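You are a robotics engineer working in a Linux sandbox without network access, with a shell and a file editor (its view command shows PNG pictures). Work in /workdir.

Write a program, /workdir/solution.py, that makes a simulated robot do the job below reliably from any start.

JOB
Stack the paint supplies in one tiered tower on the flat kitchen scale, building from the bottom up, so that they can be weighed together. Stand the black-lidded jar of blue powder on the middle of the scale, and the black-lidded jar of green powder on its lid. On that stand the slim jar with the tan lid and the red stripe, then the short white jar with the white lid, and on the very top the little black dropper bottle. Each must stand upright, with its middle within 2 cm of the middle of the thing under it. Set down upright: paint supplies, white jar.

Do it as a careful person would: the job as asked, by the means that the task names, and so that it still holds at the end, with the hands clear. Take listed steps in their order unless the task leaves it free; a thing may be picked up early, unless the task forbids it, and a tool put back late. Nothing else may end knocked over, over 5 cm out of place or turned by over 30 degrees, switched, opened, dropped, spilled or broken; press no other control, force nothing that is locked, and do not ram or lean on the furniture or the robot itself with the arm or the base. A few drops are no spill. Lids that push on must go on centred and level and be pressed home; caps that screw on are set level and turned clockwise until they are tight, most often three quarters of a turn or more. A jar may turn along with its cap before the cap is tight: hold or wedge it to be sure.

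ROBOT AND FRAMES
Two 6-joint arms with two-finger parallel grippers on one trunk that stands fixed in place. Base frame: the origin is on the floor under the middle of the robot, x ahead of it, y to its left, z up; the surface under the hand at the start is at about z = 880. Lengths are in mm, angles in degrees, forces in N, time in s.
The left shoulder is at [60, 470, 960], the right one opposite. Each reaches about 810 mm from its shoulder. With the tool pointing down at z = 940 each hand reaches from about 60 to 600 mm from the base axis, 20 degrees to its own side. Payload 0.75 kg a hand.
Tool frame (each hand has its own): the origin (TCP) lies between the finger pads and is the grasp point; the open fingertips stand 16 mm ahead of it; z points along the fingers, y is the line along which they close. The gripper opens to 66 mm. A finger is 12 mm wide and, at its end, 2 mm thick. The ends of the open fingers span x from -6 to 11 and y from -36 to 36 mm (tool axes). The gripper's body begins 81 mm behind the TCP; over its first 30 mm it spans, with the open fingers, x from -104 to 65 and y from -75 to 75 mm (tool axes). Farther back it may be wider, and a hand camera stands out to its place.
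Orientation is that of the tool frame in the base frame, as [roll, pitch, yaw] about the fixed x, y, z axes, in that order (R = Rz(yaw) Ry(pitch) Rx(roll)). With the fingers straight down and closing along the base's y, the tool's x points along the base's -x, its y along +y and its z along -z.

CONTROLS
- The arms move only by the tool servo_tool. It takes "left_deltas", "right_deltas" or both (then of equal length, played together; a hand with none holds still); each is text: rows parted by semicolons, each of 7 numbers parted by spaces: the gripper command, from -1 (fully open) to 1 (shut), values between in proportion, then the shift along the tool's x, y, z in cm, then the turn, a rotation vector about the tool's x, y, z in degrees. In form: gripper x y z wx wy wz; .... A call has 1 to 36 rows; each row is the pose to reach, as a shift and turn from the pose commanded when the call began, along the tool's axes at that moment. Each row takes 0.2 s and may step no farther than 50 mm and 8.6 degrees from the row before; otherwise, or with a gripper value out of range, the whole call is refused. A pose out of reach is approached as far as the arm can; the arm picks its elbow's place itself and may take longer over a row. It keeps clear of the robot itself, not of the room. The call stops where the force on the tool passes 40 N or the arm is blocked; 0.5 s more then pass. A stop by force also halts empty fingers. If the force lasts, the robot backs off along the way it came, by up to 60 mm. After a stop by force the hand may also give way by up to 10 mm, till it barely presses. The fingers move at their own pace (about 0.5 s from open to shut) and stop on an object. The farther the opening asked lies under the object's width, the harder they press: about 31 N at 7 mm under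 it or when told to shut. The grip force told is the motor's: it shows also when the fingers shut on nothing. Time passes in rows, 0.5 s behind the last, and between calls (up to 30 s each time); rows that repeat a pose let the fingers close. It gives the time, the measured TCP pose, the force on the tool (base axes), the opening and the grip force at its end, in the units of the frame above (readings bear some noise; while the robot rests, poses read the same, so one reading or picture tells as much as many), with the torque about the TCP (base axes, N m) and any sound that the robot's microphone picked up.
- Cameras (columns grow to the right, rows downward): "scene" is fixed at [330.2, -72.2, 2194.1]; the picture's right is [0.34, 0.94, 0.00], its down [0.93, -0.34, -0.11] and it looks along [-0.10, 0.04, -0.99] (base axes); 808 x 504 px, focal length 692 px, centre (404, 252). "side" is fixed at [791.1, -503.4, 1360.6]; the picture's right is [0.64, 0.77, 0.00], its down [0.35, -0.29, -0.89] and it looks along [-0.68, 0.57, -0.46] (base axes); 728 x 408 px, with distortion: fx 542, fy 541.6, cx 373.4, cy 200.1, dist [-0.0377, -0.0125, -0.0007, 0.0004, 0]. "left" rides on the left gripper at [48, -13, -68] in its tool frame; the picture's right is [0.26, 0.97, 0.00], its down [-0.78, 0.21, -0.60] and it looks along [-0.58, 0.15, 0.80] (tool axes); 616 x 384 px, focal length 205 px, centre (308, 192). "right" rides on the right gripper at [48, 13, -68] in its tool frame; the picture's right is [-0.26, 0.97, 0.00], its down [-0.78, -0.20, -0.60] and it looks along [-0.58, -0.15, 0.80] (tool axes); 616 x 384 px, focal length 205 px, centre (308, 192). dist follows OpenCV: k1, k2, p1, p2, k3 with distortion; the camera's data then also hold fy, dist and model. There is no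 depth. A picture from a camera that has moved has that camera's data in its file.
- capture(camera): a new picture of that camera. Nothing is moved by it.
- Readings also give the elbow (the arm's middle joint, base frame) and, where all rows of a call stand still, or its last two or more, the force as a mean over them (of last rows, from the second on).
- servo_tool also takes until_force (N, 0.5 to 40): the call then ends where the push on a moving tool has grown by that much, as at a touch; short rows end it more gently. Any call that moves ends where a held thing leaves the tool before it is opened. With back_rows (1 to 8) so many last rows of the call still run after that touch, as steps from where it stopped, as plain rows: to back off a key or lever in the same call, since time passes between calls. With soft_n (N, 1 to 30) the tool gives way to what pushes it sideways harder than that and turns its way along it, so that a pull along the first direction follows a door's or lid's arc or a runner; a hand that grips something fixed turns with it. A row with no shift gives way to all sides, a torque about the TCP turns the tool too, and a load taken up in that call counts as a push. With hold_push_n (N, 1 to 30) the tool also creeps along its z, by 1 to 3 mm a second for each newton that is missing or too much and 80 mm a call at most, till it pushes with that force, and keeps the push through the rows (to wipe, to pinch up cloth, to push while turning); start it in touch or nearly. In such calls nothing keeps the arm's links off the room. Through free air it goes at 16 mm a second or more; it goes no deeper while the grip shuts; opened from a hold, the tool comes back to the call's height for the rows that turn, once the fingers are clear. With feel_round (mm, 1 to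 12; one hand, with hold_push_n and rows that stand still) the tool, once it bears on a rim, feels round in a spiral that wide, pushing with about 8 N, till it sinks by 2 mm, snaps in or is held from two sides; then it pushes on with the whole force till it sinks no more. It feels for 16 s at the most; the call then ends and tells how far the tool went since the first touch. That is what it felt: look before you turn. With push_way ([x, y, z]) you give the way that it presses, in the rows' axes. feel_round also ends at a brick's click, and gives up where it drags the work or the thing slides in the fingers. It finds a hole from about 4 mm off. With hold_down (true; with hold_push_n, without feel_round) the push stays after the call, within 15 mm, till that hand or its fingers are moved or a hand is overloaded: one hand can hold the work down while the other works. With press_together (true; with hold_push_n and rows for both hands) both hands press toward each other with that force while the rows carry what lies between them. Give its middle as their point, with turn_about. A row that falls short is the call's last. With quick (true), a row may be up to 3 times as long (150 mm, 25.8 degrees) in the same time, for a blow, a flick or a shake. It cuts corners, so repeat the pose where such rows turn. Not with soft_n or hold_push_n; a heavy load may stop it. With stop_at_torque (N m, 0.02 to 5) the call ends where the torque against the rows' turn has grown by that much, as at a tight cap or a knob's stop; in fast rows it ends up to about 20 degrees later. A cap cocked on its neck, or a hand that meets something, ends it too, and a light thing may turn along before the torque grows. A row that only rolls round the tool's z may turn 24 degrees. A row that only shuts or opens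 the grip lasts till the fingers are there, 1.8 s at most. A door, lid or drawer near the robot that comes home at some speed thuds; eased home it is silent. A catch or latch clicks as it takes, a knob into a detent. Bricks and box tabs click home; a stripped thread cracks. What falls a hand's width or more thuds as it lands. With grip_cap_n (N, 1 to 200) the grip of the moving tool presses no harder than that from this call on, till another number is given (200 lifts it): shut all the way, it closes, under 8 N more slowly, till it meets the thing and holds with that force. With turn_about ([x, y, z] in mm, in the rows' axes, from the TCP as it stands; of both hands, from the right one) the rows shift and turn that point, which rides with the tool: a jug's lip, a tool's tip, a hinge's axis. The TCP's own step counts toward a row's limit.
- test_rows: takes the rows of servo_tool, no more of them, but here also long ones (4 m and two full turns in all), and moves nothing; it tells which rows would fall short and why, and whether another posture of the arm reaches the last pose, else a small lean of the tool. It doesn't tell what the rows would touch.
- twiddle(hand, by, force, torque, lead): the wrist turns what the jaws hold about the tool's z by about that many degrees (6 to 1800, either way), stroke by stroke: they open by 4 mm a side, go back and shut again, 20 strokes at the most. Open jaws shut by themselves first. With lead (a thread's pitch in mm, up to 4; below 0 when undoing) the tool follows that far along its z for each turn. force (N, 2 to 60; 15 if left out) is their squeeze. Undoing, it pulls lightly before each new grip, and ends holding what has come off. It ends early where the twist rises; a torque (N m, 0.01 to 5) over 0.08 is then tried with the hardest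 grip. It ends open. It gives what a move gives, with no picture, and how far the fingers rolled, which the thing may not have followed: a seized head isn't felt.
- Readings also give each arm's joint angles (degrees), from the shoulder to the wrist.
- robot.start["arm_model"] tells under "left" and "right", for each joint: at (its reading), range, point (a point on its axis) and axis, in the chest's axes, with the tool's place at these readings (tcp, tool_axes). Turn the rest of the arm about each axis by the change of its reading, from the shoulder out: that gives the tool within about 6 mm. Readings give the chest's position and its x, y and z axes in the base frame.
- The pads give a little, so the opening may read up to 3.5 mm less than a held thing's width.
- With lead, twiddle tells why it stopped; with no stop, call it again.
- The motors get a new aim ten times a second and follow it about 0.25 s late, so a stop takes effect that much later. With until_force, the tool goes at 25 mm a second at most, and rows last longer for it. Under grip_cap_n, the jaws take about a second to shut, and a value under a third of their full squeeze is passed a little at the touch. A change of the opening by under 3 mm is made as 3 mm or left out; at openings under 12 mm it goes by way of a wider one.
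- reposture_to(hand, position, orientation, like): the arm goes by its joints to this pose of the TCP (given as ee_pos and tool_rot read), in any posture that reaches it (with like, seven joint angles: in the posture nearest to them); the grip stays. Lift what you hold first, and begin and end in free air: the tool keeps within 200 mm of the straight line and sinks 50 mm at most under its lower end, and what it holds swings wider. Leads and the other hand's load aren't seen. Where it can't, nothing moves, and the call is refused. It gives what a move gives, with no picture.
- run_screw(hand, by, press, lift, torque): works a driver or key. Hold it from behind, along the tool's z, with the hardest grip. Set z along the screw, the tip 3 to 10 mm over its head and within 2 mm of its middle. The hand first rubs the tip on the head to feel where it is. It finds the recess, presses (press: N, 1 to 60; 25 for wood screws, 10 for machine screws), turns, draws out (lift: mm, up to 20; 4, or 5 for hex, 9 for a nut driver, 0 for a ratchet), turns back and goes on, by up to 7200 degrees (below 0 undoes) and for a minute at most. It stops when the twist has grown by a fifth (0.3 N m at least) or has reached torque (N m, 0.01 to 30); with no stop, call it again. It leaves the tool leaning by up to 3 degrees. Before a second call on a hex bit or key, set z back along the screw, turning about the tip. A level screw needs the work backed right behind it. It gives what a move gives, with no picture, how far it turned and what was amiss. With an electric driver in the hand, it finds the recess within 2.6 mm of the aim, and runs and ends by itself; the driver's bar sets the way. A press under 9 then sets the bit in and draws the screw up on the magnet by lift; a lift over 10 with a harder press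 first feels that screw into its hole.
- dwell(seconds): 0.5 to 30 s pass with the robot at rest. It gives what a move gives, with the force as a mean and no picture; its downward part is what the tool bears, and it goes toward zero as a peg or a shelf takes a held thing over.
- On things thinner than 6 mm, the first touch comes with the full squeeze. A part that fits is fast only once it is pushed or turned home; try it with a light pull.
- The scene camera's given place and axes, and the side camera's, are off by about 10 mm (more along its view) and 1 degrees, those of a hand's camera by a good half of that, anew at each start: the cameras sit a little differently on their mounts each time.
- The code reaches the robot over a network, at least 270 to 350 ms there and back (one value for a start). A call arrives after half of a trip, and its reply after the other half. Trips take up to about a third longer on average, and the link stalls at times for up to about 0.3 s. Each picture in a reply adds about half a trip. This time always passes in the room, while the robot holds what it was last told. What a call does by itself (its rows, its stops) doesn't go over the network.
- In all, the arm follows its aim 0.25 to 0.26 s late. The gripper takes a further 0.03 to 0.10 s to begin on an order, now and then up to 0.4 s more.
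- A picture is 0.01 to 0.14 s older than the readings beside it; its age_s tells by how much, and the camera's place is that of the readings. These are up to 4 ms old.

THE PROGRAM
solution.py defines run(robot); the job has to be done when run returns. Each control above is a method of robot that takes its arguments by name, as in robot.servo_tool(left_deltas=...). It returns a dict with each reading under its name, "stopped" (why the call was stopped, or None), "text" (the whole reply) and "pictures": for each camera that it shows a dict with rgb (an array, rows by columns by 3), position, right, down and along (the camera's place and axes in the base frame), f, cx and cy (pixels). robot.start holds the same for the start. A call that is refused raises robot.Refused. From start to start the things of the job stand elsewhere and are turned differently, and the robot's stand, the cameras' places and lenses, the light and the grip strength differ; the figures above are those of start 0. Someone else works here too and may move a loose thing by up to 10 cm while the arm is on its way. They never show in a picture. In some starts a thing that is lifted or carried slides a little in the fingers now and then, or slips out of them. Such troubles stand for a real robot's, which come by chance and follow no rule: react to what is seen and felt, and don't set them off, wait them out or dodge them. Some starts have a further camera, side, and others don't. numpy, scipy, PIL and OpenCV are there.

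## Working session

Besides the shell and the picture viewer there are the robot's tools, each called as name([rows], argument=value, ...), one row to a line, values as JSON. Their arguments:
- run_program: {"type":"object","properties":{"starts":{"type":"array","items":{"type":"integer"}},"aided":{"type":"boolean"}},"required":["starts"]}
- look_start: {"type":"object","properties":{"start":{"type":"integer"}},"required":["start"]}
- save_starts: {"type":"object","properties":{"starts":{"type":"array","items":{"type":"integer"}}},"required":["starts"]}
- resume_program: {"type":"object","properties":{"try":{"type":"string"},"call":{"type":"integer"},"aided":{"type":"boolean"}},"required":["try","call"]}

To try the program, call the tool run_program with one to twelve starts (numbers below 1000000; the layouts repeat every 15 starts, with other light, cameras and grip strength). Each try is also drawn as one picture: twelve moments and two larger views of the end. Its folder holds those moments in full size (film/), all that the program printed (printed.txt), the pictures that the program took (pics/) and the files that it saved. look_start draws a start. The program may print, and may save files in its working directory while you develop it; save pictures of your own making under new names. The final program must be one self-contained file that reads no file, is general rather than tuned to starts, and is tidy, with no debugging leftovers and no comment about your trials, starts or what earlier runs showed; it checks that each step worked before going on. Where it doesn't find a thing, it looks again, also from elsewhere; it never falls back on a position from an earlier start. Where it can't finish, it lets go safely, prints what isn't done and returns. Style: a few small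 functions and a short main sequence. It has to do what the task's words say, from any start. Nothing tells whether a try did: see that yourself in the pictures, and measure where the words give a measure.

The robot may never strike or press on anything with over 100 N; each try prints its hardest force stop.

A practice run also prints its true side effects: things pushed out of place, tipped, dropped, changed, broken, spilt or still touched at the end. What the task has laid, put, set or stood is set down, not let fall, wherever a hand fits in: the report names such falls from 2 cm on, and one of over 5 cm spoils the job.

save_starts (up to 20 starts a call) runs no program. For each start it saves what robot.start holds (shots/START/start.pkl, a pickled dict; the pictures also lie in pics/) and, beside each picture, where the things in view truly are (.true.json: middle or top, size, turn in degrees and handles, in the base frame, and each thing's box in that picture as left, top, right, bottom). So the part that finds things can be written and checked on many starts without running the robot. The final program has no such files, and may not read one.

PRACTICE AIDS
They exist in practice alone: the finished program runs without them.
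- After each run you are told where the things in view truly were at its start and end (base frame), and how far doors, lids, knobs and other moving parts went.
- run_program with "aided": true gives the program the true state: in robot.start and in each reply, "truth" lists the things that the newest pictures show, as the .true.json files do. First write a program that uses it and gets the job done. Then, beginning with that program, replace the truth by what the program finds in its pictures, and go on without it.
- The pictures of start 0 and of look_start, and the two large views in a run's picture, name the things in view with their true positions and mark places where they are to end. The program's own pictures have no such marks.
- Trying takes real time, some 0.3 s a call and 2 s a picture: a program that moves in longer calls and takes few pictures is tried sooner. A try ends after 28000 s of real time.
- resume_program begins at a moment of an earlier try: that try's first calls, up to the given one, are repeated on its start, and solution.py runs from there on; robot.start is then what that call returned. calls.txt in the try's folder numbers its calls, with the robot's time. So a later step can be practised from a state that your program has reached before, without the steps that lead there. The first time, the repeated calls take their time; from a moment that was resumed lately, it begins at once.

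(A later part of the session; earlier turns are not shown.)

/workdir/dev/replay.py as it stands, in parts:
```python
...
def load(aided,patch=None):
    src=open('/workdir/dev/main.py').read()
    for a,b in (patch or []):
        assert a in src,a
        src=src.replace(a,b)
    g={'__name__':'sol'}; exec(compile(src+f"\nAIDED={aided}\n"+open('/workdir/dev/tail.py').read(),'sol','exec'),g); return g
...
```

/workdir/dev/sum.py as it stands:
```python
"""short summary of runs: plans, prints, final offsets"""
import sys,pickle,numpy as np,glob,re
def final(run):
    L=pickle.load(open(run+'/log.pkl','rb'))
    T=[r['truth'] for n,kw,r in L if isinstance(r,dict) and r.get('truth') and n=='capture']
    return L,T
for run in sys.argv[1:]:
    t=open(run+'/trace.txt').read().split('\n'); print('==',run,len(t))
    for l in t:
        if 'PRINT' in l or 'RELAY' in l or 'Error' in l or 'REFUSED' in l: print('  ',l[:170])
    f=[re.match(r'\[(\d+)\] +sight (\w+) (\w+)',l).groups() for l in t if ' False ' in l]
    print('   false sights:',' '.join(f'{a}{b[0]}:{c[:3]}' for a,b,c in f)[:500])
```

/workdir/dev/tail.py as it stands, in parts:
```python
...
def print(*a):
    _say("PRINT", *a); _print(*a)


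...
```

run_program(starts=[14,9,7,1,2,3], aided=true)

```text
start 14: the program ran to its end; ended at 318 s after 207 calls; force stops 0; side effects: none; picture: runs/012_start14/film.png
truly, at the start (base frame, mm): powder paint jar middle [242.0, 108.0, 923.0], turned -144.0 degrees; kitchen scale middle [403.0, -61.0, 889.0], turned 178.0 degrees; powder paint jar middle [416.0, -238.0, 923.0], turned 53.0 degrees; lid middle [242.0, 108.0, 962.0], turned -145.0 degrees; pigment jar middle [262.0, -183.0, 921.0], turned 45.0 degrees; lid middle [416.0, -238.0, 962.0], turned 53.0 degrees; glitter jar middle [460.0, 120.0, 897.0], turned -90.0 degrees; lid middle [262.0, -183.0, 962.0], turned 46.0 degrees; scent dropper middle [400.0, 230.0, 902.0], turned -90.0 degrees; lid middle [460.0, 120.0, 913.0], turned -90.0 degrees; kitchen scale tare button middle [351.0, 27.0, 899.0], slid to -0.0 (shut 0.0, open 2.0); dropper cap middle [400.0, 230.0, 928.0], turned -90.0 degrees; gas valve knob middle [611.0, -282.0, 1076.0], turned to 90.0 degrees (shut 0.0, open 180.0); igniter button middle [612.0, -319.0, 1096.0], slid to -0.0 (shut 0.0, open 5.0); gas torch middle [619.0, -312.0, 1109.0], turned -75.0 degrees; jig middle [582.0, -114.0, 889.0], turned -76.0 degrees
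truly, at the end (base frame, mm): powder paint jar middle [403.0, -65.0, 941.0], turned -133.0 degrees; kitchen scale middle [403.0, -61.0, 889.0], turned 178.0 degrees; powder paint jar middle [403.0, -65.0, 1030.0], turned 67.0 degrees; lid middle [403.0, -65.0, 980.0], turned -133.0 degrees; pigment jar middle [403.0, -67.0, 1118.0], turned 37.0 degrees; lid middle [403.0, -65.0, 1069.0], turned 67.0 degrees; glitter jar middle [402.0, -70.0, 1180.0], turned -106.0 degrees; lid middle [403.0, -67.0, 1159.0], turned 37.0 degrees; scent dropper middle [396.0, -74.0, 1223.0], turned -130.0 degrees; lid middle [402.0, -70.0, 1196.0], turned -106.0 degrees; dropper cap middle [396.0, -74.0, 1249.0], turned -130.0 degrees; kitchen scale tare button middle [351.0, 27.0, 899.0], slid to -0.0 (shut 0.0, open 2.0); skirt collar pack middle [535.0, 346.0, 897.0], turned -89.0 degrees; skirt collar pack middle [534.0, 396.0, 897.0], turned -89.0 degrees; bead string middle [536.0, 294.0, 896.0], turned -89.0 degrees; bead string middle [535.0, 285.0, 896.0], turned -89.0 degrees
truly, parts that move: kitchen scale tare button slides from 0 (shut) to 2 (open) mm: -0 at the start, -0 to -0 on the way, -0 at the end; gas valve knob turns from 0 (shut) to 180 (open) degrees: 90 at the start, 90 to 90 on the way, 90 at the end; igniter button slides from 0 (shut) to 5 (open) mm: -0 at the start, -0 to -0 on the way, -0 at the end; forceps ring handle turns from 0 (shut) to 24 (open) degrees: 0 at the start, 0 to 0 on the way, 0 at the end; powder box latch turns from 0 (shut) to 115 (open) degrees: 115 at the start, 115 to 115 on the way, 115 at the end

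start 9: the program ran to its end; ended at 279 s after 182 calls; force stops 0; side effects: none; picture: runs/012_start9/film.png
truly, at the start (base frame, mm): powder paint jar middle [271.0, 255.0, 923.0], turned -73.0 degrees; kitchen scale middle [374.0, -78.0, 889.0], turned 89.0 degrees; powder paint jar middle [479.0, -251.0, 923.0], turned 157.0 degrees; lid middle [271.0, 255.0, 962.0], turned -73.0 degrees; pigment jar middle [318.0, -290.0, 921.0], turned -91.0 degrees; lid middle [479.0, -251.0, 962.0], turned 157.0 degrees; glitter jar middle [460.0, 120.0, 897.0], turned -90.0 degrees; lid middle [318.0, -290.0, 962.0], turned -91.0 degrees; scent dropper middle [400.0, 230.0, 902.0], turned -90.0 degrees; lid middle [460.0, 120.0, 913.0], turned -90.0 degrees; dropper cap middle [400.0, 230.0, 928.0], turned -90.0 degrees; kitchen scale tare button middle [461.0, -25.0, 899.0], slid to -0.0 (shut 0.0, open 2.0); gas valve knob middle [610.0, -282.0, 1076.0], turned to 90.0 degrees (shut 0.0, open 180.0); locking forceps middle [544.0, -8.0, 886.0], turned -76.0 degrees; forceps ring handle middle [556.0, 13.0, 885.0], turned to 0.0 degrees (shut 0.0, open 24.0); bead string middle [535.0, 285.0, 896.0], turned -89.0 degrees
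truly, at the end (base frame, mm): powder paint jar middle [373.0, -70.0, 941.0], turned -86.0 degrees; kitchen scale middle [374.0, -78.0, 889.0], turned 89.0 degrees; powder paint jar middle [373.0, -74.0, 1030.0], turned -179.0 degrees; lid middle [373.0, -70.0, 980.0], turned -86.0 degrees; pigment jar middle [375.0, -75.0, 1118.0], turned -74.0 degrees; lid middle [373.0, -74.0, 1069.0], turned -179.0 degrees; glitter jar middle [374.0, -74.0, 1180.0], turned -109.0 degrees; lid middle [375.0, -75.0, 1159.0], turned -74.0 degrees; scent dropper middle [372.0, -70.0, 1223.0], turned -114.0 degrees; lid middle [374.0, -74.0, 1196.0], turned -109.0 degrees; dropper cap middle [372.0, -70.0, 1249.0], turned -114.0 degrees; skirt collar pack middle [535.0, 346.0, 897.0], turned -89.0 degrees; skirt collar pack middle [534.0, 396.0, 897.0], turned -89.0 degrees; bead string middle [536.0, 294.0, 896.0], turned -89.0 degrees; bead string middle [535.0, 285.0, 896.0], turned -89.0 degrees; bead string middle [537.0, 299.0, 888.0], turned -89.0 degrees
truly, parts that move: kitchen scale tare button slides from 0 (shut) to 2 (open) mm: -0 at the start, -0 to -0 on the way, -0 at the end; gas valve knob turns from 0 (shut) to 180 (open) degrees: 90 at the start, 90 to 90 on the way, 90 at the end; forceps ring handle turns from 0 (shut) to 24 (open) degrees: 0 at the start, 0 to 0 on the way, 0 at the end; igniter button slides from 0 (shut) to 5 (open) mm: -0 at the start, -0 to -0 on the way, -0 at the end; powder box latch turns from 0 (shut) to 115 (open) degrees: 115 at the start, 115 to 115 on the way, 115 at the end

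start 7: the program ran to its end; ended at 255 s after 160 calls; force stops 0; side effects: glitter jar tipped; pigment jar tipped; powder jar tipped; powder jar tipped; dropper is still touched; dropper/cap is still touched; picture: runs/012_start7/film.png
truly, at the start (base frame, mm): powder paint jar middle [411.0, 259.0, 923.0], turned 90.0 degrees; kitchen scale middle [447.0, -19.0, 889.0], turned 23.0 degrees; powder paint jar middle [464.0, -274.0, 923.0], turned 117.0 degrees; lid middle [411.0, 259.0, 962.0], turned 90.0 degrees; pigment jar middle [364.0, -303.0, 921.0], turned 72.0 degrees; lid middle [464.0, -274.0, 962.0], turned 117.0 degrees; glitter jar middle [560.0, 170.0, 897.0], turned -90.0 degrees; lid middle [364.0, -303.0, 962.0], turned 72.0 degrees; scent dropper middle [500.0, 280.0, 902.0], turned -90.0 degrees; lid middle [560.0, 170.0, 913.0], turned -90.0 degrees; kitchen scale tare button middle [531.0, -77.0, 899.0], slid to -0.0 (shut 0.0, open 2.0); dropper cap middle [500.0, 280.0, 928.0], turned -90.0 degrees; gas valve knob middle [711.0, -232.0, 1076.0], turned to 90.0 degrees (shut 0.0, open 180.0); igniter button middle [712.0, -269.0, 1096.0], slid to -0.0 (shut 0.0, open 5.0); gas torch middle [719.0, -262.0, 1109.0], turned -75.0 degrees; locking forceps middle [644.0, 42.0, 886.0], turned -76.0 degrees
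truly, at the end (base frame, mm): powder paint jar middle [436.0, 46.0, 927.0], turned 3.0 degrees; kitchen scale middle [447.0, -19.0, 889.0], turned 23.0 degrees; powder paint jar middle [576.0, -288.0, 909.0], turned -155.0 degrees; lid middle [427.0, 83.0, 923.0], turned 3.0 degrees; pigment jar middle [526.0, -194.0, 901.0], turned 48.0 degrees; lid middle [591.0, -324.0, 906.0], turned -155.0 degrees; glitter jar middle [388.0, 37.0, 917.0], turned 176.0 degrees; lid middle [503.0, -160.0, 903.0], turned 48.0 degrees; scent dropper middle [413.0, 6.0, 1195.0], turned -122.0 degrees; lid middle [389.0, 53.0, 916.0], turned 176.0 degrees; dropper cap middle [414.0, 4.0, 1221.0], turned -122.0 degrees; kitchen scale tare button middle [531.0, -77.0, 899.0], slid to -0.0 (shut 0.0, open 2.0); gas valve knob middle [711.0, -232.0, 1076.0], turned to 90.0 degrees (shut 0.0, open 180.0); locking forceps middle [644.0, 42.0, 886.0], turned -76.0 degrees; forceps ring handle middle [656.0, 64.0, 885.0], turned to 0.0 degrees (shut 0.0, open 24.0); igniter button middle [712.0, -269.0, 1096.0], slid to -0.0 (shut 0.0, open 5.0)
truly, parts that move: kitchen scale tare button slides from 0 (shut) to 2 (open) mm: -0 at the start, -0 to -0 on the way, -0 at the end; gas valve knob turns from 0 (shut) to 180 (open) degrees: 90 at the start, 90 to 90 on the way, 90 at the end; igniter button slides from 0 (shut) to 5 (open) mm: -0 at the start, -0 to -0 on the way, -0 at the end; forceps ring handle turns from 0 (shut) to 24 (open) degrees: 0 at the start, 0 to 0 on the way, 0 at the end; powder box latch turns from 0 (shut) to 115 (open) degrees: 115 at the start, 115 to 115 on the way, 115 at the end
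  ~~~~~~^^^^^^^^^^^^^^^^^^^^^^^
  File "solution.py", line 460, in glide
    self.drive(np.array(path[1:]) - path[0])
    ~~~~~~~~~~^^^^^^^^^^^^^^^^^^^^^^^^^^^^^^
  File "solution.py", line 440, in drive
    reply = self.robot.servo_tool(**{f"{self.side}_deltas": text})
  File "solution.py", line 832, in call
    r = getattr(s.robot, name)(**kw)
    return self._answer()
           ~~~~~~~~~~~~^^
Refused: row 5 steps farther than a row can; nothing moved

start 1: the program ran to its end; ended at 283 s after 186 calls; force stops 0; side effects: none; picture: runs/012_start1/film.png
truly, at the start (base frame, mm): powder paint jar middle [256.0, 303.0, 923.0], turned -121.0 degrees; kitchen scale middle [406.0, 15.0, 889.0], turned -1.0 degrees; powder paint jar middle [322.0, -145.0, 923.0], turned 9.0 degrees; lid middle [256.0, 303.0, 962.0], turned -121.0 degrees; pigment jar middle [249.0, -165.0, 921.0], turned -153.0 degrees; lid middle [322.0, -145.0, 962.0], turned 9.0 degrees; glitter jar middle [460.0, 220.0, 897.0], turned -90.0 degrees; lid middle [249.0, -165.0, 962.0], turned -152.0 degrees; scent dropper middle [400.0, 330.0, 902.0], turned -90.0 degrees; lid middle [460.0, 220.0, 913.0], turned -90.0 degrees; dropper cap middle [400.0, 330.0, 928.0], turned -90.0 degrees; teaspoon middle [485.0, -470.0, 887.0], turned -82.0 degrees; jig middle [532.0, -450.0, 887.0], turned -85.0 degrees; jig middle [539.0, -517.0, 887.0], turned -81.0 degrees; jig middle [563.0, -448.0, 887.0], turned -89.0 degrees; locking forceps middle [544.0, 92.0, 886.0], turned -76.0 degrees
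truly, at the end (base frame, mm): powder paint jar middle [408.0, 10.0, 941.0], turned -133.0 degrees; kitchen scale middle [406.0, 15.0, 889.0], turned -1.0 degrees; powder paint jar middle [408.0, 8.0, 1030.0], turned 24.0 degrees; lid middle [408.0, 10.0, 980.0], turned -133.0 degrees; pigment jar middle [405.0, 7.0, 1118.0], turned -158.0 degrees; lid middle [408.0, 8.0, 1069.0], turned 24.0 degrees; glitter jar middle [403.0, 10.0, 1180.0], turned -111.0 degrees; lid middle [405.0, 7.0, 1159.0], turned -158.0 degrees; scent dropper middle [401.0, 14.0, 1223.0], turned -122.0 degrees; lid middle [403.0, 10.0, 1196.0], turned -111.0 degrees; teaspoon middle [485.0, -470.0, 887.0], turned -82.0 degrees; dropper cap middle [401.0, 14.0, 1249.0], turned -122.0 degrees; bead string middle [535.0, 385.0, 896.0], turned -89.0 degrees; bead string middle [536.0, 394.0, 896.0], turned -89.0 degrees; bead string middle [535.0, 381.0, 888.0], turned -89.0 degrees; bead string middle [537.0, 390.0, 888.0], turned -89.0 degrees
truly, parts that move: forceps ring handle turns from 0 (shut) to 24 (open) degrees: 0 at the start, 0 to 0 on the way, 0 at the end; kitchen scale tare button slides from 0 (shut) to 2 (open) mm: -0 at the start, -0 to -0 on the way, -0 at the end; gas valve knob turns from 0 (shut) to 180 (open) degrees: 90 at the start, 90 to 90 on the way, 90 at the end; powder box latch turns from 0 (shut) to 115 (open) degrees: 115 at the start, 115 to 115 on the way, 115 at the end; igniter button slides from 0 (shut) to 5 (open) mm: -0 at the start, -0 to -0 on the way, -0 at the end

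start 2: the program ran to its end; ended at 280 s after 183 calls; force stops 0; side effects: none; picture: runs/012_start2/film.png
truly, at the start (base frame, mm): powder paint jar middle [363.0, 250.0, 923.0], turned -50.0 degrees; kitchen scale middle [380.0, 50.0, 889.0], turned -90.0 degrees; powder paint jar middle [415.0, -91.0, 923.0], turned -87.0 degrees; lid middle [363.0, 250.0, 962.0], turned -50.0 degrees; pigment jar middle [391.0, -204.0, 921.0], turned 88.0 degrees; lid middle [415.0, -91.0, 962.0], turned -88.0 degrees; glitter jar middle [460.0, 220.0, 897.0], turned -90.0 degrees; lid middle [391.0, -204.0, 962.0], turned 88.0 degrees; scent dropper middle [400.0, 330.0, 902.0], turned -90.0 degrees; lid middle [460.0, 220.0, 913.0], turned -90.0 degrees; dropper cap middle [400.0, 330.0, 928.0], turned -90.0 degrees; kitchen scale tare button middle [294.0, -5.0, 899.0], slid to -0.0 (shut 0.0, open 2.0); teaspoon middle [485.0, -470.0, 887.0], turned -82.0 degrees; jig middle [532.0, -450.0, 887.0], turned -85.0 degrees; locking forceps middle [544.0, 92.0, 886.0], turned -76.0 degrees; jig middle [539.0, -517.0, 887.0], turned -81.0 degrees
truly, at the end (base frame, mm): powder paint jar middle [380.0, 48.0, 941.0], turned -66.0 degrees; kitchen scale middle [380.0, 50.0, 889.0], turned -90.0 degrees; powder paint jar middle [381.0, 46.0, 1030.0], turned -76.0 degrees; lid middle [380.0, 48.0, 980.0], turned -66.0 degrees; pigment jar middle [380.0, 44.0, 1118.0], turned 106.0 degrees; lid middle [381.0, 46.0, 1069.0], turned -76.0 degrees; glitter jar middle [382.0, 45.0, 1180.0], turned -112.0 degrees; lid middle [380.0, 44.0, 1159.0], turned 106.0 degrees; scent dropper middle [379.0, 47.0, 1223.0], turned -108.0 degrees; lid middle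 [382.0, 45.0, 1196.0], turned -112.0 degrees; dropper cap middle [379.0, 47.0, 1249.0], turned -108.0 degrees; kitchen scale tare button middle [294.0, -5.0, 899.0], slid to -0.0 (shut 0.0, open 2.0); teaspoon middle [485.0, -470.0, 887.0], turned -82.0 degrees; bead string middle [535.0, 385.0, 896.0], turned -89.0 degrees; bead string middle [536.0, 394.0, 896.0], turned -89.0 degrees; bead string middle [535.0, 381.0, 888.0], turned -89.0 degrees
truly, parts that move: kitchen scale tare button slides from 0 (shut) to 2 (open) mm: -0 at the start, -0 to -0 on the way, -0 at the end; forceps ring handle turns from 0 (shut) to 24 (open) degrees: 0 at the start, 0 to 0 on the way, 0 at the end; powder box latch turns from 0 (shut) to 115 (open) degrees: 115 at the start, 115 to 115 on the way, 115 at the end; bead box lid turns from 0 (shut) to 110 (open) degrees: -0 at the start, -0 to -0 on the way, -0 at the end; gas valve knob turns from 0 (shut) to 180 (open) degrees: 90 at the start, 90 to 90 on the way, 90 at the end; igniter button slides from 0 (shut) to 5 (open) mm: -0 at the start, -0 to -0 on the way, -0 at the end; microwave door turns from 0 (shut) to 100 (open) degrees: 0 at the start, 0 to 0 on the way, 0 at the end

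start 3: the program ran to its end; ended at 275 s after 176 calls; force stops 0; side effects: none; picture: runs/012_start3/film.png
truly, at the start (base frame, mm): powder paint jar middle [306.0, 321.0, 923.0], turned 59.0 degrees; kitchen scale middle [380.0, 50.0, 889.0], turned -90.0 degrees; powder paint jar middle [379.0, -96.0, 923.0], turned -94.0 degrees; lid middle [306.0, 321.0, 962.0], turned 59.0 degrees; pigment jar middle [259.0, -109.0, 921.0], turned -100.0 degrees; lid middle [379.0, -96.0, 962.0], turned -94.0 degrees; glitter jar middle [460.0, 220.0, 897.0], turned -90.0 degrees; lid middle [259.0, -109.0, 962.0], turned -100.0 degrees; scent dropper middle [400.0, 330.0, 902.0], turned -90.0 degrees; lid middle [460.0, 220.0, 913.0], turned -90.0 degrees; dropper cap middle [400.0, 330.0, 928.0], turned -90.0 degrees; teaspoon middle [485.0, -470.0, 887.0], turned -82.0 degrees; kitchen scale tare button middle [294.0, -5.0, 899.0], slid to -0.0 (shut 0.0, open 2.0); jig middle [532.0, -450.0, 887.0], turned -85.0 degrees; jig middle [539.0, -517.0, 887.0], turned -81.0 degrees; jig middle [563.0, -448.0, 887.0], turned -89.0 degrees
truly, at the end (base frame, mm): powder paint jar middle [385.0, 46.0, 941.0], turned 38.0 degrees; kitchen scale middle [380.0, 50.0, 889.0], turned -90.0 degrees; powder paint jar middle [385.0, 45.0, 1030.0], turned -85.0 degrees; lid middle [385.0, 46.0, 980.0], turned 38.0 degrees; pigment jar middle [383.0, 43.0, 1118.0], turned -103.0 degrees; lid middle [385.0, 45.0, 1069.0], turned -85.0 degrees; glitter jar middle [382.0, 45.0, 1180.0], turned -114.0 degrees; lid middle [383.0, 43.0, 1159.0], turned -103.0 degrees; scent dropper middle [380.0, 46.0, 1223.0], turned -118.0 degrees; lid middle [382.0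, 45.0, 1196.0], turned -114.0 degrees; dropper cap middle [380.0, 46.0, 1249.0], turned -118.0 degrees; teaspoon middle [485.0, -470.0, 887.0], turned -82.0 degrees; kitchen scale tare button middle [294.0, -5.0, 899.0], slid to -0.0 (shut 0.0, open 2.0); bead string middle [535.0, 385.0, 896.0], turned -89.0 degrees; bead string middle [536.0, 394.0, 896.0], turned -89.0 degrees; bead string middle [535.0, 381.0, 888.0], turned -89.0 degrees
truly, parts that move: kitchen scale tare button slides from 0 (shut) to 2 (open) mm: -0 at the start, -0 to -0 on the way, -0 at the end; forceps ring handle turns from 0 (shut) to 24 (open) degrees: 0 at the start, 0 to 0 on the way, 0 at the end; powder box latch turns from 0 (shut) to 115 (open) degrees: 115 at the start, 115 to 115 on the way, 115 at the end; gas valve knob turns from 0 (shut) to 180 (open) degrees: 90 at the start, 90 to 90 on the way, 90 at the end; igniter button slides from 0 (shut) to 5 (open) mm: -0 at the start, -0 to -0 on the way, -0 at the end
```

```bash
cd /workdir && python dev/sum.py runs/012_*; cut -c1-180 runs/012_start7/trace.txt | grep -v "sight" | awk '/PLAN white/{f=1} f' | head -50
```

```text
== runs/012_start1 308
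   false sights: 4l:whi 40l:whi 41r:kit 80r:gre 149l:whi 150r:whi 183s:sli 183s:whi 184l:whi 185r:whi
== runs/012_start14 346
   [136] PLAN dropper bottle left cost 18.4 height 31 tilt 45 q [ 35.1   0.4 132.2   2.1   3.2  -2.1] spot [240.   0. 880.] RELAY
   false sights: 3s:whi 3s:dro 3s:kit 4l:whi 9l:kit 13l:whi 37s:whi 37s:dro 37s:kit 38l:whi 69s:whi 69s:dro 69s:kit 70l:whi 75r:kit 100s:whi 100s:dro 100s:kit 101l:whi 134s:dro 134s:kit 135l:whi 136r:whi 166l:gre 168s:kit 170r:sli 176r:dro 179r:dro 204s:kit 205l:whi
== runs/012_start2 298
   false sights: 3s:sli 11l:sli 36s:sli 71l:whi 110l:whi 141l:sli 145r:whi 181l:whi 182r:whi
== runs/012_start3 295
   false sights: 4l:whi 14l:blu 22l:gre 38l:sli 71s:dro 72l:sli 72l:whi 79r:blu 103s:dro 136s:dro 138r:whi 173s:whi 174l:whi 175r:whi
== runs/012_start7 281
   [160] REFUSED servo_tool row 5 steps farther than a row can; nothing moved
   false sights: 5r:gre 36l:whi 72l:whi 106l:whi 139l:whi 144l:dro
== runs/012_start9 279
   false sights: 4l:whi 13l:blu 34s:kit 35l:whi 67s:kit 68l:whi 101s:kit 142s:kit 143l:whi 144r:whi 148l:blu 179s:kit 180l:whi
[107] PLAN white jar left cost 20.4 height 26 tilt 35 q [ 30.5  26.2 100.6  -1.   -1.2   0.9] spot [ 452.1  -30.1 1161.4] 
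[108]   swing left [-1.2  2.7  2.5] [-0.1  0.   0.3] q [ 29.3   5.8 104.    3.8  18.    0.5]
[110]   glide [ 22.4   1.9 -53.3] left [-0.4  0.4 -0.7] [-0.1  0.3  0. ] q [3.6 9.7 0.7] F [-12.5, 6.6, 0.6]
[112]   glide [ 14.9   0.2 -35.3] left [-0.6  0.9  0.3] [ 0.1  0.  -0. ] q [4.  5.2 0.6] F [-13.2, 6.0, 2.7]
[114]   glide [  9.2   0.9 -22.2] left [-0.3 -0.3  0.5] [ 0.  -0.1 -0.2] q [ 7.   2.9 -2.5] F [-12.7, 5.5, 3.2]
[116]   glide [  8.   -0.2 -17.5] left [-0.1  0.6  0.4] [-0.4 -0.2 -0. ] q [ 7.9  1.1 -3.8] F [-12.6, 5.8, 3.8]
[117]   grip 1 32.2
[118]   glide [ 0.  0. 30.] left [ 1.  -2.7  4. ] [-0.2 -0.4 -0.1] q [1.6 5.5 2.4] F [0.8, 0.3, -9.6]
[119]   hold white j open=32.2 s=0.53 foot [565.9 176.8 907.3] in [20.5 -0.1 14.8] lean [ 0.5 -0.9] err [4.9 3.8 0.3] tilt 1
[120]   glide [-57.   -2.6 103.6] left [0.9 0.1 1.6] [ 0.2  0.1 -0.5] q [ 0.4 17.7  4.3] F [14.4, -9.0, -1.2]
[121]   hold white j open=32.2 s=0.54 foot [ 514.1  203.5 1009.7] in [20.4  0.1 14.9] lean [ 0.4 -0.4] err [ 5.1  3.5 -0.3] tilt 0
[122]   swing left [ 1.  -0.  -1.8] [-0.  -0.   0.3] q [39.8  9.6 62.5  3.6 55.1  1. ]
[123]   hold white j open=32.2 s=0.54 foot [ 476.8  104.7 1198.6] in [20.5  0.4 15. ] lean [-0.3 -0.2] err [ 4.8  2.7 -0.4] tilt 1
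[124]   glide [  91.5 -102.5  -15. ] left [ 0.  -0.1  0.5] [-0.1  0.   0.1] q [ 3.4 65.2  1.4] F [-16.2, 19.4, -15.3]
[125]   hold white j open=32.2 s=0.56 foot [ 450.7  -30.3 1183.2] in [20.6 -0.1 14.8] lean [0.4 0.3] err [ 4.7  2.7 -0.8] tilt 1
[126]   glide [  0.8   0.8 -15.7] left [-3.8 -0.9  4.5] [ 0.2 -0.2  0. ] q [ 3.2 59.8  1.3] F [21.2, -24.6, 14.9]
[127]   glide [-3.8 -0.9  4.5] left [-0.3 -1.  -0.2] [ 0.1  0.1 -0.1] q [ 3.1 59.6  1.3] F [21.2, -23.7, 14.6]
[128]   hold white j open=32.2 s=0.59 foot [ 452.   -29.7 1168. ] in [20.6 -0.2 14.9] lean [0.2 0.2] err [ 5.   2.3 -1. ] tilt 1
[129]   glide [ 0.   0.  -2.5] left [ 0.1 -0.3  0.1] [ 0. -0. -0.] q [ 3.1 58.9  1.3] F [19.4, -24.9, 14.6]
[130]   glide [ 0.   0.  -2.5] left [0.1 0.3 0.2] [-0.   0.1  0. ] q [ 3.1 57.9  1.3] F [19.5, -23.8, 15.4]
[131]   glide [ 0.   0.  -2.5] left [-0.2 -0.3 -1.5] [-0.   0.1 -0.1] q [ 3.  57.4  1.3] F [16.5, -20.0, 9.9]
[132]   glide [ 0.   0.  -2.5] left [ 1.  -0.1 -2.2] [-0.1  0.1  0.1] q [ 3.  56.9  1.2] F [19.1, -23.5, 15.1]
[133]   hold white j open=32.2 s=0.60 foot [ 451.2  -28.5 1162.1] in [20.5 -0.2 14.9] lean [0.  0.3] err [ 5.2  2.5 -0.9] tilt 1
[134]   grip -1 66.0
[135]   glide [-80.   -0.3  26.8] left [-1.3 -0.1 -1. ] [-0.3  0.3 -0.3] q [ 1.9 52.5  1.8] F [13.3, -14.7, 10.1]
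[137]   swing left [ 1.4 -0.4 -1.8] [0.5 0.1 0.3] q [ 46.3 -56.8 127.2   3.7  76.5   0.9]
[140] PLAN dropper bottle left cost 17.4 height 43 tilt 25 q [ 22.6  11.  129.6  -0.5 -24.9   0.5] spot [ 449.3  -26.9 1198.6] 
[141]   swing left [-1.1 -1.9  1.8] [ 0.  -0.3 -0.3] q [ 21.  -16.7 131.3   8.2   3.4  -3.7]
[143]   glide [ 27.6  -2.  -53.5] left [-1.2  3.  -2.6] [0.4 0.3 0.6] q [-1.3 -8.8  5.8] F [-2.2, 1.3, 5.9]
[145]   glide [ 16.2   3.6 -37.8] left [-0.1  0.3  0.1] [0.2 0.3 0.1] q [  1.4 -16.6   3.1] F [-11.1, 3.1, 3.5]
[147]   glide [ 11.4  -0.1 -21.7] left [-0.8  1.1  0.1] [-0.  -0.1  0.3] q [  1.8 -19.9   2.5] F [-11.5, 3.6, 3.9]
[149]   glide [  8.7   1.  -18.5] left [ 0.1 -0.6  0.7] [ 0.2 -0.3  0.1] q [  1.8 -22.9   2.7] F [-11.3, 2.9, 6.2]
[150]   grip 1 14.7
[151]   glide [ 0.  0. 30.] left [ 0.5 -0.8  2.7] [ 0.2 -0.5 -0.3] q [  4.  -16.9   1. ] F [0.1, 0.2, -11.8]
[152]   hold dropper open=14.7 s=0.75 foot [507.8 285.4 907.4] in [38.5 -0.2 19. ] lean [0.7 0.3] err [ 6.8  1.4 -0.6] tilt 1
[153]   glide [-64.2  -0.4 101.8] left [ 0.7 -2.4  1.1] [-0.   0.1 -0.1] q [ 6.7  2.8 -2.3] F [2.0, -1.7, -10.1]
[154]   hold dropper open=14.5 s=0.71 foot [ 449.5  311.5 1009.2] in [37.9 -0.2 19.6] lean [-2.4  1.4] err [ 6.5  1.5 -1.8] tilt 1
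[155]   swing left [-2.8 -1.   1.1] [-0.1 -0.  -1.4] q [40.4  9.3 56.2  0.7 54.9  3.3]
[156]   hold dropper open=14.5 s=0.66 foot [ 476.1  107.3 1233.1] in [38.  -0.  19.5] lean [-0.6 -0.1] err [ 6.1  1.3 -1.9] tilt 3
[157]   glide [  89.7 -103.6  -12.4] left [4.5 0.8 8. ] [-0.4  0.2  1. ] q [ 3.9 62.8  0. ] F [4.7, -7.0, 10.2]
[158]   glide [4.5 0.8 8. ] left [ 3.7 -0.2 14.9] [-0.1 -0.6 -0.3] q [ 2.4 62.4  1.8] F [11.2, -12.3, 11.6]
[159]   glide [ 3.7 -0.2 14.9] left [45.8  1.4 46.8] [-0.9 -0.5  1.1] q [ 3.8 45.7 -0.5] F [12.8, -14.5, 8.1]
[160] REFUSED servo_tool row 5 steps farther than a row can; nothing moved
[160] Traceback (most recent call last):
  File "solution.py", line 941, in run
    _run(rec)
    ~~~~^^^^^
  File "solution.py", line 799, in run
    stack(world, hands, *steps[0])
    ~~~~~^^^^^^^^^^^^^^^^^^^^^^^^^
```

```bash
cd /workdir && python - <<'E'
import pickle,numpy as np
L=pickle.load(open('runs/012_start7/log.pkl','rb'))
for i in (124,126,155,157,158,159):
    r=L[i][2]; print(i,r['left_joint angles'],r['left_ee_pos'],r['left_tool_rot'],r['text'].split('\n')[-1][:200])
    if i>=157: print('   ',L[i][1]['left_deltas'].split(';')[-3:])
E
cut -c1-180 runs/012_start14/trace.txt | awk '/PLAN dropper/{f=1} f' | grep -v "sight.*True"| head -60
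```

```text
124 [50.5, 32.2, 0.0, 29.7, 3.6, 65.3, 1.3] [454.3, -26.3, 1203.4] [-173.1, 52.7, 134.2] chest axes: [[1.0, 0.0, 0.0], [0.0, 1.0, 0.0], [0.0, 0.0, 1.0]]
126 [50.5, 30.0, 0.0, 37.5, 3.2, 59.8, 1.3] [458.0, -28.5, 1183.6] [-173.4, 52.5, 134.3] chest axes: [[1.0, 0.0, 0.0], [0.0, 1.0, 0.0], [0.0, 0.0, 1.0]]
155 [40.5, 9.3, 0.0, 56.3, 0.7, 54.8, 3.3] [479.2, 109.9, 1269.8] [-173.1, 59.4, 146.9] chest axes: [[1.0, 0.0, 0.0], [0.0, 1.0, 0.0], [0.0, 0.0, 1.0]]
157 [50.5, 29.8, 0.0, 27.9, 3.8, 62.7, 0.1] [449.4, -20.9, 1250.4] [-173.4, 59.5, 133.2] chest axes: [[1.0, 0.0, 0.0], [0.0, 1.0, 0.0], [0.0, 0.0, 1.0]]
    ['1.0000 -1.2240 -9.5427 5.1876 8.9550 0.7584 4.9011', '1.0000 -1.3592 -10.7403 5.8204 10.1150 0.8347 5.6328', '1.0000 -0.7480 -11.8347 6.2063 11.4519 0.3953 6.8605']
158 [50.8, 29.6, 0.0, 29.1, 2.4, 62.4, 1.8] [450.8, -20.9, 1243.4] [-173.0, 58.6, 134.9] chest axes: [[1.0, 0.0, 0.0], [0.0, 1.0, 0.0], [0.0, 0.0, 1.0]]
    ['1.0000 0.1556 0.2016 -0.3723 -1.0388 0.2072 -1.3177']
159 [50.6, 12.8, 0.0, 62.6, 3.8, 45.8, -0.5] [424.4, 11.2, 1212.0] [-173.7, 58.8, 133.6] chest axes: [[1.0, 0.0, 0.0], [0.0, 1.0, 0.0], [0.0, 0.0, 1.0]]
    ['1.0000 0.5646 0.0840 -0.6731 0.3632 -0.2797 0.4788', '1.0000 4.6548 0.2063 -2.4338 0.5406 -0.5768 1.2407']
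[136] PLAN dropper bottle left cost 18.4 height 31 tilt 45 q [ 35.1   0.4 132.2   2.1   3.2  -2.1] spot [240.   0. 880.] RELAY
[137]   swing left [ 0.9  2.2 -1.9] [0.2 0.4 0.4] q [ 35.6 -22.6 127.1  -0.5  31.3  -1. ]
[139]   glide [ 20.8   2.3 -57.5] left [ 0.  -0.6  0.6] [-0.  -0.1 -0.1] q [-0.8 19.  -0.7] F [2.5, -0.1, 6.6]
[141]   glide [ 14.3  -0.5 -33.8] left [ 0.5  0.7 -1. ] [-0.2 -0.2 -0. ] q [-1.6 11.8  0.2] F [2.0, -2.2, 7.6]
[143]   glide [  9.5   0.7 -23.2] left [-1.1 -0.3 -0.4] [-0.3  0.3 -0.1] q [-0.5  6.1 -1.2] F [3.0, -2.1, 7.3]
[145]   glide [  7.    0.1 -18.6] left [-1.1 -1.1  0.3] [-0.3  0.2 -0.4] q [ 2.6  2.4 -4.4] F [-10.8, 7.3, 1.9]
[146]   glide [-1.1 -1.1  0.3] left [1.4 1.  2.7] [-0.2 -0.8 -0.1] q [ 5.4  3.4 -7.3] F [8.2, -6.8, -7.2]
[147]   glide [1.4 1.  2.7] left [-0.7 -0.6 -1.8] [-0.4  0.5  0. ] q [ 11.    2.4 -13.2] F [10.4, -8.5, -3.3]
[148]   glide [-0.7 -0.6 -1.8] left [ 0.2  0.7 -0.9] [ 0.3 -0.1 -0.2] q [ 12.    3.2 -13.6] F [-12.1, 6.4, 0.0]
[149]   grip 1 20.5
[150]   glide [ 0.  0. 30.] left [0.7 0.4 1.6] [ 0.1 -0.2 -0. ] q [ 3.3  9.6 -5. ] F [-1.5, 0.2, -10.6]
[151]   hold dropper open=20.5 s=0.59 foot [404.8 227.5 909. ] in [21.8  0.5 23.3] lean [-0.7  0.3] err [ 4.8 -2.5 -0. ] tilt 0
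[152]   glide [-50.1   0.8 101. ] left [-0.7  1.2  1.7] [0.2 0.  0.4] q [ 1.4 31.1 -3.2] F [0.2, -0.6, -10.8]
[153]   hold dropper open=20.5 s=0.76 foot [ 364.8  255.4 1007.9] in [21.5  0.7 25. ] lean [-1.8  1.1] err [ 4.8 -2.6 -1.1] tilt 0
[154]   swing left [-0.5 -0.4  0. ] [-0.   0.2 -0.4] q [ 55.3 -11.4 117.2  -0.7  32.4  -0.1]
[155]   hold dropper open=20.4 s=0.68 foot [ 303.4  123.7 1004.1] in [22.1  1.  26.1] lean [-1.2  1.4] err [ 4.4 -2.3 -1.9] tilt 2
[156]   glide [  93.7 -102.9 -102.1] left [-0.8 -1.4 -1.6] [-0.2  0.1  0. ] q [ 1.5 18.9 -2.8] F [-5.9, 13.9, 0.2]
[157]   hold dropper open=20.4 s=0.75 foot [240.8  -0.3 904. ] in [22.3  0.9 25.7] lean [ 0.2 -0.3] err [ 3.8 -3.3 -1. ] tilt 4
[158]   glide [ -0.7  -0.7 -18. ] left [-0.1  0.3 -0.1] [ 0.2  0.3 -0.2] q [ 2.  14.8 -2.8] F [0.8, -3.9, 7.0]
[159]   hold dropper open=20.4 s=0.74 foot [239.    0.4 886.2] in [22.5  0.9 25.4] lean [ 0.5 -0.6] err [ 4.  -2.6 -0.8] tilt 3
[160]   glide [ 0.   0.  -2.5] left [-0.7 -0.1  1.1] [-0.1 -0.1  0.1] q [ 2.6 14.5 -3.6] F [-0.2, -1.6, 6.9]
[161]   glide [ 0.   0.  -2.5] left [-0.1  0.2  0.7] [-0.  0. -0.] q [ 2.6 13.9 -3.6] F [1.2, -1.8, 6.5]
[162]   glide [ 0.   0.  -2.5] left [-0.7 -0.9 -1.5] [-0.3  0.3  0.1] q [ 2.3 13.3 -3.6] F [0.8, -1.8, 5.6]
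[163]   hold dropper open=20.4 s=0.72 foot [239.8  -0.6 878.8] in [22.5  1.  25.3] lean [ 0.1 -0.5] err [ 3.8 -2.6 -1.2] tilt 3
[164]   grip -1 65.5
[165]   glide [-79.7  -0.1  26.5] left [-1.   0.2  0.9] [-0.1 -0.4  0.1] q [ 3.  12.9 -4.2] F [6.8, -13.7, -3.0]
[166]   sight left green p False s=0.48 chi=33.1 d=314 miss [-0.2  4.2 -1. ] err [ 1.  -2.4 -0.5] tilt 0
[167]   swing left [-1.9 -0.3  1.7] [-0.2  0.1 -0.4] q [ 48.7 -57.2 128.2  -1.6  74.2   0.4]
[168]   sight scene kitchen False s=0.39 chi=-1.0 d=885 miss [ 1.3 -1.7  5.6] err [ 3.2 -2.7  0.1] tilt 0
[170]   sight right slim ja False s=0.40 chi=-1.0 d=433 miss [-0.3  0.7 -1.3] err [ 0.2 -1.4 -0.6] tilt 0
[170] PLAN dropper bottle right cost 9.7 height 26 tilt 40 q [ 69.2  13.4 119.1   1.1  -2.5  -1.3] spot [ 400.8  -70.5 1199.5] 
[171]   swing left [-1.9 -1.7 -1.5] [-0.1  0.3  0.3] q [ 69.1  -8.9 118.6   0.5  19.6  -2.2]
[173]   glide [ 20.1   2.4 -57.3] left [ 1.2 -0.5 -0.9] [-0.4  0.1 -0.1] q [ 2.8  8.9 -4. ] F [0.7, 2.3, 6.9]
[175]   glide [ 15.1   0.7 -35.7] left [-0.  -2.2  0.1] [-0.1 -0.2 -0.6] q [ 2.7  3.  -4.3] F [-4.3, -12.7, 1.4]
[176]   sight right dropper False s=0.70 chi=86.7 d=127 miss [-3.2 -2.1  5.7] err [ 2.7 -2.  -0.3] tilt 0
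[177]   glide [  8.3  -1.3 -22.5] left [ 0.4 -1.6  0.1] [-0.5 -0.  -0.1] q [ 3.8 -0.9 -4.8] F [-4.8, -11.2, 3.5]
[178]   glide [ 0.4 -1.6  0.1] left [-0.2 -1.3  0.3] [-0.1  0.1 -0.4] q [ 3.4 -1.1 -5. ] F [-4.7, -9.2, 3.9]
[179]   sight right dropper False s=0.71 chi=59.3 d=106 miss [-2.2 -1.7  5.2] err [ 2.8 -1.8 -0.3] tilt 0
[180]   glide [  7.1  -0.4 -18.1] left [ 1.4 -2.7 -0.9] [-0.3  0.1 -0.6] q [-2.9 -3.8  1.4] F [-6.0, -11.8, 4.3]
[181]   glide [ 1.4 -2.7 -0.9] left [0.2 1.6 1.1] [-0.3 -0.3 -0.2] q [-3.5 -3.4  1.9] F [-6.3, -13.5, 1.6]
[182]   glide [0.2 1.6 1.1] left [-0.   1.3  1.1] [-0.1  0.  -0.3] q [-1.5 -3.9 -0.2] F [4.8, 13.5, -4.5]
[183]   glide [-0.   1.3  1.1] left [0.2 0.2 1.1] [-0.3 -0.2 -0.2] q [ 0.8 -3.5 -2.2] F [1.1, -2.7, -9.6]
[184]   grip 1 20.6
[185]   glide [ 0.  0. 30.] left [-0.2 -2.2  0.8] [-0.2 -0.1 -0.3] q [ 4.1  2.3 -5.2] F [-0.4, 2.7, -9.1]
[186]   hold dropper open=20.6 s=0.75 foot [239.    5.5 907.9] in [17.8 -0.3 20.4] lean [-0.4 -0.4] err [ 4.   2.5 -2.1] tilt 0
[187]   glide [-55.4  -1.5 100.3] left [ 1.1 -3.9  1.9] [-0.3 -0.1 -0.7] q [ 3.  19.5 -4.2] F [-0.3, 0.4, -11.4]
[188]   hold dropper open=20.6 s=0.75 foot [ 218.   -46.  1006.9] in [17.4 -0.3 20.8] lean [-0.9 -2. ] err [ 3.   4.  -1.1] tilt 1
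[189]   swing left [ 1.5  1.3 -3.1] [-0.4 -0.1 -0.3] q [61.3 -7.3 71.   3.  67.9 -3.7]
[190]   hold dropper open=20.7 s=0.75 foot [ 269.8  -77.6 1237.9] in [16.6 -0.9 21.5] lean [-1.8 -2.3] err [ 1.8  5.4 -0.1] tilt 2
[191]   glide [ 92.1 -94.1 -15.8] left [ 1.  -1.1  1. ] [ 0.  -0.  -0.2] q [ 3.1 73.5 -3.2] F [-13.5, -14.9, -19.7]
[192]   hold dropper open=20.7 s=0.71 foot [ 400.7  -70.  1221.2] in [16.4 -0.9 21.7] lean [-0.4 -0.3] err [2.7 2.  0.2] tilt 5
[193]   glide [ -0.1  -0.4 -15.5] left [-1.6 -1.   3.4] [-0.2 -0.3  0.1] q [ 3.  70.1 -2.9] F [15.7, 18.9, 17.0]
[194]   glide [-1.6 -1.   3.4] left [ 0.5 -0.7 -0.4] [-0.1 -0.2  0. ] q [ 3.1 70.7 -3.1] F [-0.7, 1.1, -10.0]
[195]   hold dropper open=19.8 s=0.73 foot [ 400.6  -70.9 1206.4] in [16.8 -0.8 21.4] lean [-0.1 -0.2] err [2.6 1.1 0.4] tilt 6
[196]   glide [ 0.   0.  -2.5] left [ 0.3 -0.3 -0.4] [0.1 0.4 0. ] q [ 2.9 69.5 -3.1] F [15.1, 17.0, 14.8]
[197]   glide [ 0.   0.  -2.5] left [-0.7 -0.1  1.1] [ 0.  -0.1 -0.1] q [ 3.  68.9 -3.2] F [15.8, 18.2, 16.5]
[198]   glide [ 0.   0.  -2.5] left [ 0.4  0.1 -2.2] [ 0.1  0.3 -0. ] q [ 3.  68.2 -3.3] F [14.7, 16.8, 17.4]
[199]   hold dropper open=19.8 s=0.69 foot [ 401.2  -70.8 1200.5] in [17.1 -0.7 21.1] lean [-0.2 -0.1] err [3.2 1.2 0.5] tilt 5
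[200]   grip -1 65.9
[201]   glide [-79.2  -0.7  25.3] left [-0.4 -0.1  1.7] [ 0.  -0.3 -0.1] q [ 3.1 70.3 -3.5] F [9.8, 13.9, 13.4]
```

```bash
cd /workdir
python - <<'E'
import re,glob
for run in sorted(glob.glob('runs/012_*')):
    t=open(run+'/trace.txt').read().split('\n'); out=[]; cur=None
    for l in t:
        if 'PLAN' in l: cur=l.split()[2][:3]; out.append('\n  '+cur+' '+' '.join(re.search(r'height (\d+) tilt (\d+)',l).groups())+':')
        m=re.search(r'hold .*open=([\d.]+) s=([\d.]+).* in \[(.*?)\] lean.*err \[(.*?)\] tilt (\d+)',l)
        if m:
            i=m[3].split(); out.append(f' {float(i[0]):.1f},{float(i[2]):.1f}/z{float(m[4].split()[2]):+.0f}/t{m[5]}')
    print(run,''.join(out))
E
```

```text
runs/012_start1 
  blu 44 50: 32.0,32.2/z-0/t0 32.8,31.7/z-1/t1 33.1,31.2/z-1/t2 32.6,31.5/z-1/t3 32.6,31.4/z-1/t3 32.6,31.5/z-1/t3
  gre 79 55: 45.7,66.5/z-0/t1 45.6,66.1/z-2/t0 45.7,66.2/z+2/t3 49.9,68.3/z-3/t3 46.2,66.8/z-0/t2 46.2,66.7/z+1/t2
  sli 46 45: 31.4,33.9/z+0/t0 31.5,33.8/z+0/t1 31.6,33.7/z-0/t1 31.8,33.4/z+0/t1 31.8,33.4/z+1/t1 31.7,33.5/z+0/t1
  whi 26 40: 22.7,15.9/z-1/t0 22.7,15.8/z-0/t0 23.2,16.6/z+2/t6 21.5,18.2/z+2/t7 21.8,16.5/z+2/t6 21.9,16.5/z+3/t6
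  dro 26 35: 20.6,16.7/z+0/t0 19.8,17.7/z-1/t1 19.8,17.6/z-0/t4 20.1,17.2/z-0/t5 20.0,17.3/z-1/t3 20.1,17.2/z-1/t3
runs/012_start14 
  blu 44 50: 31.2,33.8/z+1/t0 31.1,35.0/z+0/t2 31.2,35.1/z+3/t5 29.9,38.6/z+8/t9 29.6,39.4/z+2/t1 31.6,39.3/z+1/t1
  gre 44 50: 27.9,34.6/z+0/t1 27.9,34.6/z+1/t2 27.9,34.6/z-0/t1 27.8,34.7/z-2/t0 27.9,34.7/z-3/t1 27.6,35.1/z-2/t1
  sli 46 50: 29.9,35.3/z+1/t1 29.8,35.4/z+1/t1 32.9,35.1/z-1/t1 31.0,36.3/z+2/t2 31.0,36.3/z-0/t0 32.0,35.5/z-0/t0
  whi 31 30: 26.9,15.1/z+1/t0 26.7,15.9/z-1/t0 26.8,15.6/z-0/t0 26.8,15.8/z+0/t0 26.8,15.8/z-0/t0 26.8,15.8/z+0/t0
  dro 31 45: 21.8,23.3/z-0/t0 21.5,25.0/z-1/t0 22.1,26.1/z-2/t2 22.3,25.7/z-1/t4 22.5,25.4/z-1/t3 22.5,25.3/z-1/t3
  dro 26 40: 17.8,20.4/z-2/t0 17.4,20.8/z-1/t1 16.6,21.5/z-0/t2 16.4,21.7/z+0/t5 16.8,21.4/z+0/t6 17.1,21.1/z+0/t5
runs/012_start2 
  blu 44 45: 35.9,26.4/z+2/t1 36.1,26.3/z+3/t0 32.7,27.9/z+4/t2 32.2,28.7/z+1/t1 32.2,28.8/z+1/t0 32.2,28.8/z+0/t0
  gre 79 50: 50.1,65.1/z-3/t1 50.4,65.0/z-3/t0 50.3,65.3/z-3/t1 50.7,64.9/z-3/t0 50.9,64.7/z-3/t1 51.0,64.6/z-3/t1
  sli 46 40: 33.2,29.2/z+0/t1 33.3,29.0/z+0/t1 33.6,28.5/z+0/t1 33.4,28.8/z+1/t1 33.3,29.1/z+1/t1 33.4,29.1/z+1/t2
  whi 26 45: 20.3,18.7/z-0/t1 20.2,19.0/z+1/t1 20.6,18.6/z+2/t4 20.4,18.9/z+0/t4 20.5,18.8/z+2/t4 20.4,18.7/z+1/t5
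  dro 26 35: 20.6,12.5/z+1/t1 19.6,13.6/z+4/t1 19.9,13.4/z+1/t3 20.1,13.1/z+0/t3 20.3,12.9/z-1/t2 20.4,12.6/z+0/t2
runs/012_start3 
  blu 44 50: 26.8,30.2/z+4/t0 30.0,32.7/z-2/t0 30.2,32.7/z+1/t1 30.1,32.6/z-1/t0 30.2,32.4/z-1/t0 30.2,32.4/z-1/t1
  gre 79 50: 52.6,63.6/z-3/t1 52.6,63.7/z-3/t1 52.2,63.9/z-3/t2 52.6,63.8/z-4/t2 52.7,63.9/z-3/t2 53.0,63.9/z-4/t2
  sli 46 40: 33.4,30.4/z+0/t1 33.5,30.5/z-0/t1 33.4,30.6/z-1/t0 33.5,30.4/z-0/t0 33.5,30.3/z-1/t0 33.5,30.3/z-1/t0
  whi 26 45: 20.2,18.0/z+1/t1 20.2,18.1/z+1/t0 20.4,18.3/z+1/t1 20.7,18.9/z-0/t0 20.8,18.8/z+1/t2 20.8,19.0/z+1/t3
  dro 26 35: 21.5,14.1/z-0/t0 20.6,15.1/z+0/t1 20.8,14.8/z+1/t2 21.4,14.0/z-0/t2 21.6,13.7/z+0/t1 21.5,14.0/z-0/t1
runs/012_start7 
  blu 44 45: 32.1,29.2/z+0/t0 32.4,29.0/z+0/t0 32.9,28.8/z-3/t2 32.3,29.2/z-1/t2 32.3,29.2/z-2/t1 32.2,29.3/z-1/t2
  gre 79 55: 46.6,65.8/z-2/t1 46.1,65.4/z-0/t0 46.0,66.3/z-5/t2 46.5,66.0/z-6/t3 46.2,65.5/z-7/t1 49.8,66.1/z-9/t2
  sli 46 45: 32.7,30.8/z+0/t0 32.8,30.8/z+1/t0 32.9,30.6/z-3/t1 32.8,30.7/z-6/t0 32.9,30.7/z-5/t0 33.6,30.3/z-7/t0
  whi 26 35: 20.5,14.8/z+0/t1 20.4,14.9/z-0/t0 20.5,15.0/z-0/t1 20.6,14.8/z-1/t1 20.6,14.9/z-1/t1 20.5,14.9/z-1/t1
  dro 43 25: 38.5,19.0/z-1/t1 37.9,19.6/z-2/t1 38.0,19.5/z-2/t3
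runs/012_start9 
  blu 44 50: 27.3,32.9/z+1/t0 27.3,32.8/z-0/t0 27.3,32.7/z+2/t2 26.4,35.4/z-3/t2 26.4,35.5/z-3/t2 26.4,35.3/z-3/t3
  gre 44 55: 28.6,34.1/z+0/t1 24.1,36.2/z+1/t0 24.1,36.1/z+3/t4 24.3,36.1/z+3/t5 24.3,36.1/z+4/t5 24.2,36.1/z+3/t4
  sli 46 50: 28.8,34.3/z+1/t1 28.7,34.4/z+2/t0 28.8,34.3/z+1/t1 28.4,34.7/z+0/t1 28.5,34.6/z+1/t1 28.3,34.7/z-0/t0
  whi 26 35: 23.9,15.0/z+1/t1 23.9,15.4/z-0/t0 24.0,15.4/z-0/t1 24.0,15.7/z+0/t1 24.0,15.6/z-0/t1 24.0,15.6/z-0/t1
  dro 43 25: 38.1,19.6/z-0/t0 37.9,20.2/z-1/t0 37.9,19.8/z-0/t3 38.0,19.0/z-0/t3 38.4,17.3/z-0/t2 39.4,18.3/z-2/t2
```

```bash
cd /workdir && python - <<'E'
import re,glob
for run in sorted(glob.glob('runs/012_*')):
    t=open(run+'/trace.txt').read().split('\n'); out=[]; cur=None
    for l in t:
        if 'PLAN' in l: cur=l.split()[2][:3]; out.append(' | '+cur)
        m=re.search(r'sight (left|right) (\w+).* s=([\d.]+) chi=([-\d.]+) d=(\d+)',l)
        if m and m[2][:3]==cur and int(m[5])<300: out.append(f' {m[3][1:]}/{float(m[4]):.0f}')
    print(run[9:],''.join(out))
E
```

```text
start1  | blu .81/2 .79/4 .65/13 .54/16 .67/1 | gre .75/0 .72/5 .67/6 .51/6 .51/0 | sli .60/6 .54/1 .65/4 .56/5 .54/2 | whi .62/2 .64/4 .60/1 .56/5 | dro .72/24 .80/13 .76/5 .85/1
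start14  | blu .77/2 .75/3 .66/9 .45/4 .59/1 | gre .76/2 .76/6 .54/13 .40/13 .48/7 | sli .64/2 .69/3 .64/3 .62/5 .54/8 | whi .61/2 .59/1 .57/5 | dro .84/10 .77/10 .78/8 .77/4 .74/13 | dro .66/2 .50/9 .70/87 .71/59 .61/3
start2  | blu .75/1 .71/3 .46/5 .44/21 .51/0 | gre .81/2 .75/2 .72/5 .70/8 .55/2 | sli .65/3 .60/1 .58/1 .55/1 .51/1 | whi .64/1 .62/6 .55/2 .65/2 .53/11 | dro .82/2 .76/12 .75/4 .79/3 .87/0
start3  | blu .74/3 .71/5 .54/6 .38/-1 .50/1 | gre .77/1 .80/1 .66/4 .58/0 .50/2 | sli .63/6 .59/4 .50/9 .44/8 .52/2 | whi .61/0 .64/2 .64/1 .62/0 .59/8 | dro .77/9 .69/7 .67/5 .85/0
start7  | blu .78/2 .74/8 .56/10 .47/4 .49/3 | gre .78/10 .76/4 .75/6 .69/10 .55/17 | sli .64/3 .65/6 .55/5 .52/6 .56/6 | whi .66/7 .67/0 .55/1 .62/0 | dro .77/32 .77/17 .73/9
start9  | blu .71/8 .59/12 .64/19 .39/-1 .67/8 | gre .82/1 .82/5 .65/9 .53/6 .52/6 | sli .61/1 .66/2 .65/2 .57/2 .58/10 | whi .63/7 .67/3 .59/2 .60/4 | dro .80/5 .71/4 .84/1
```

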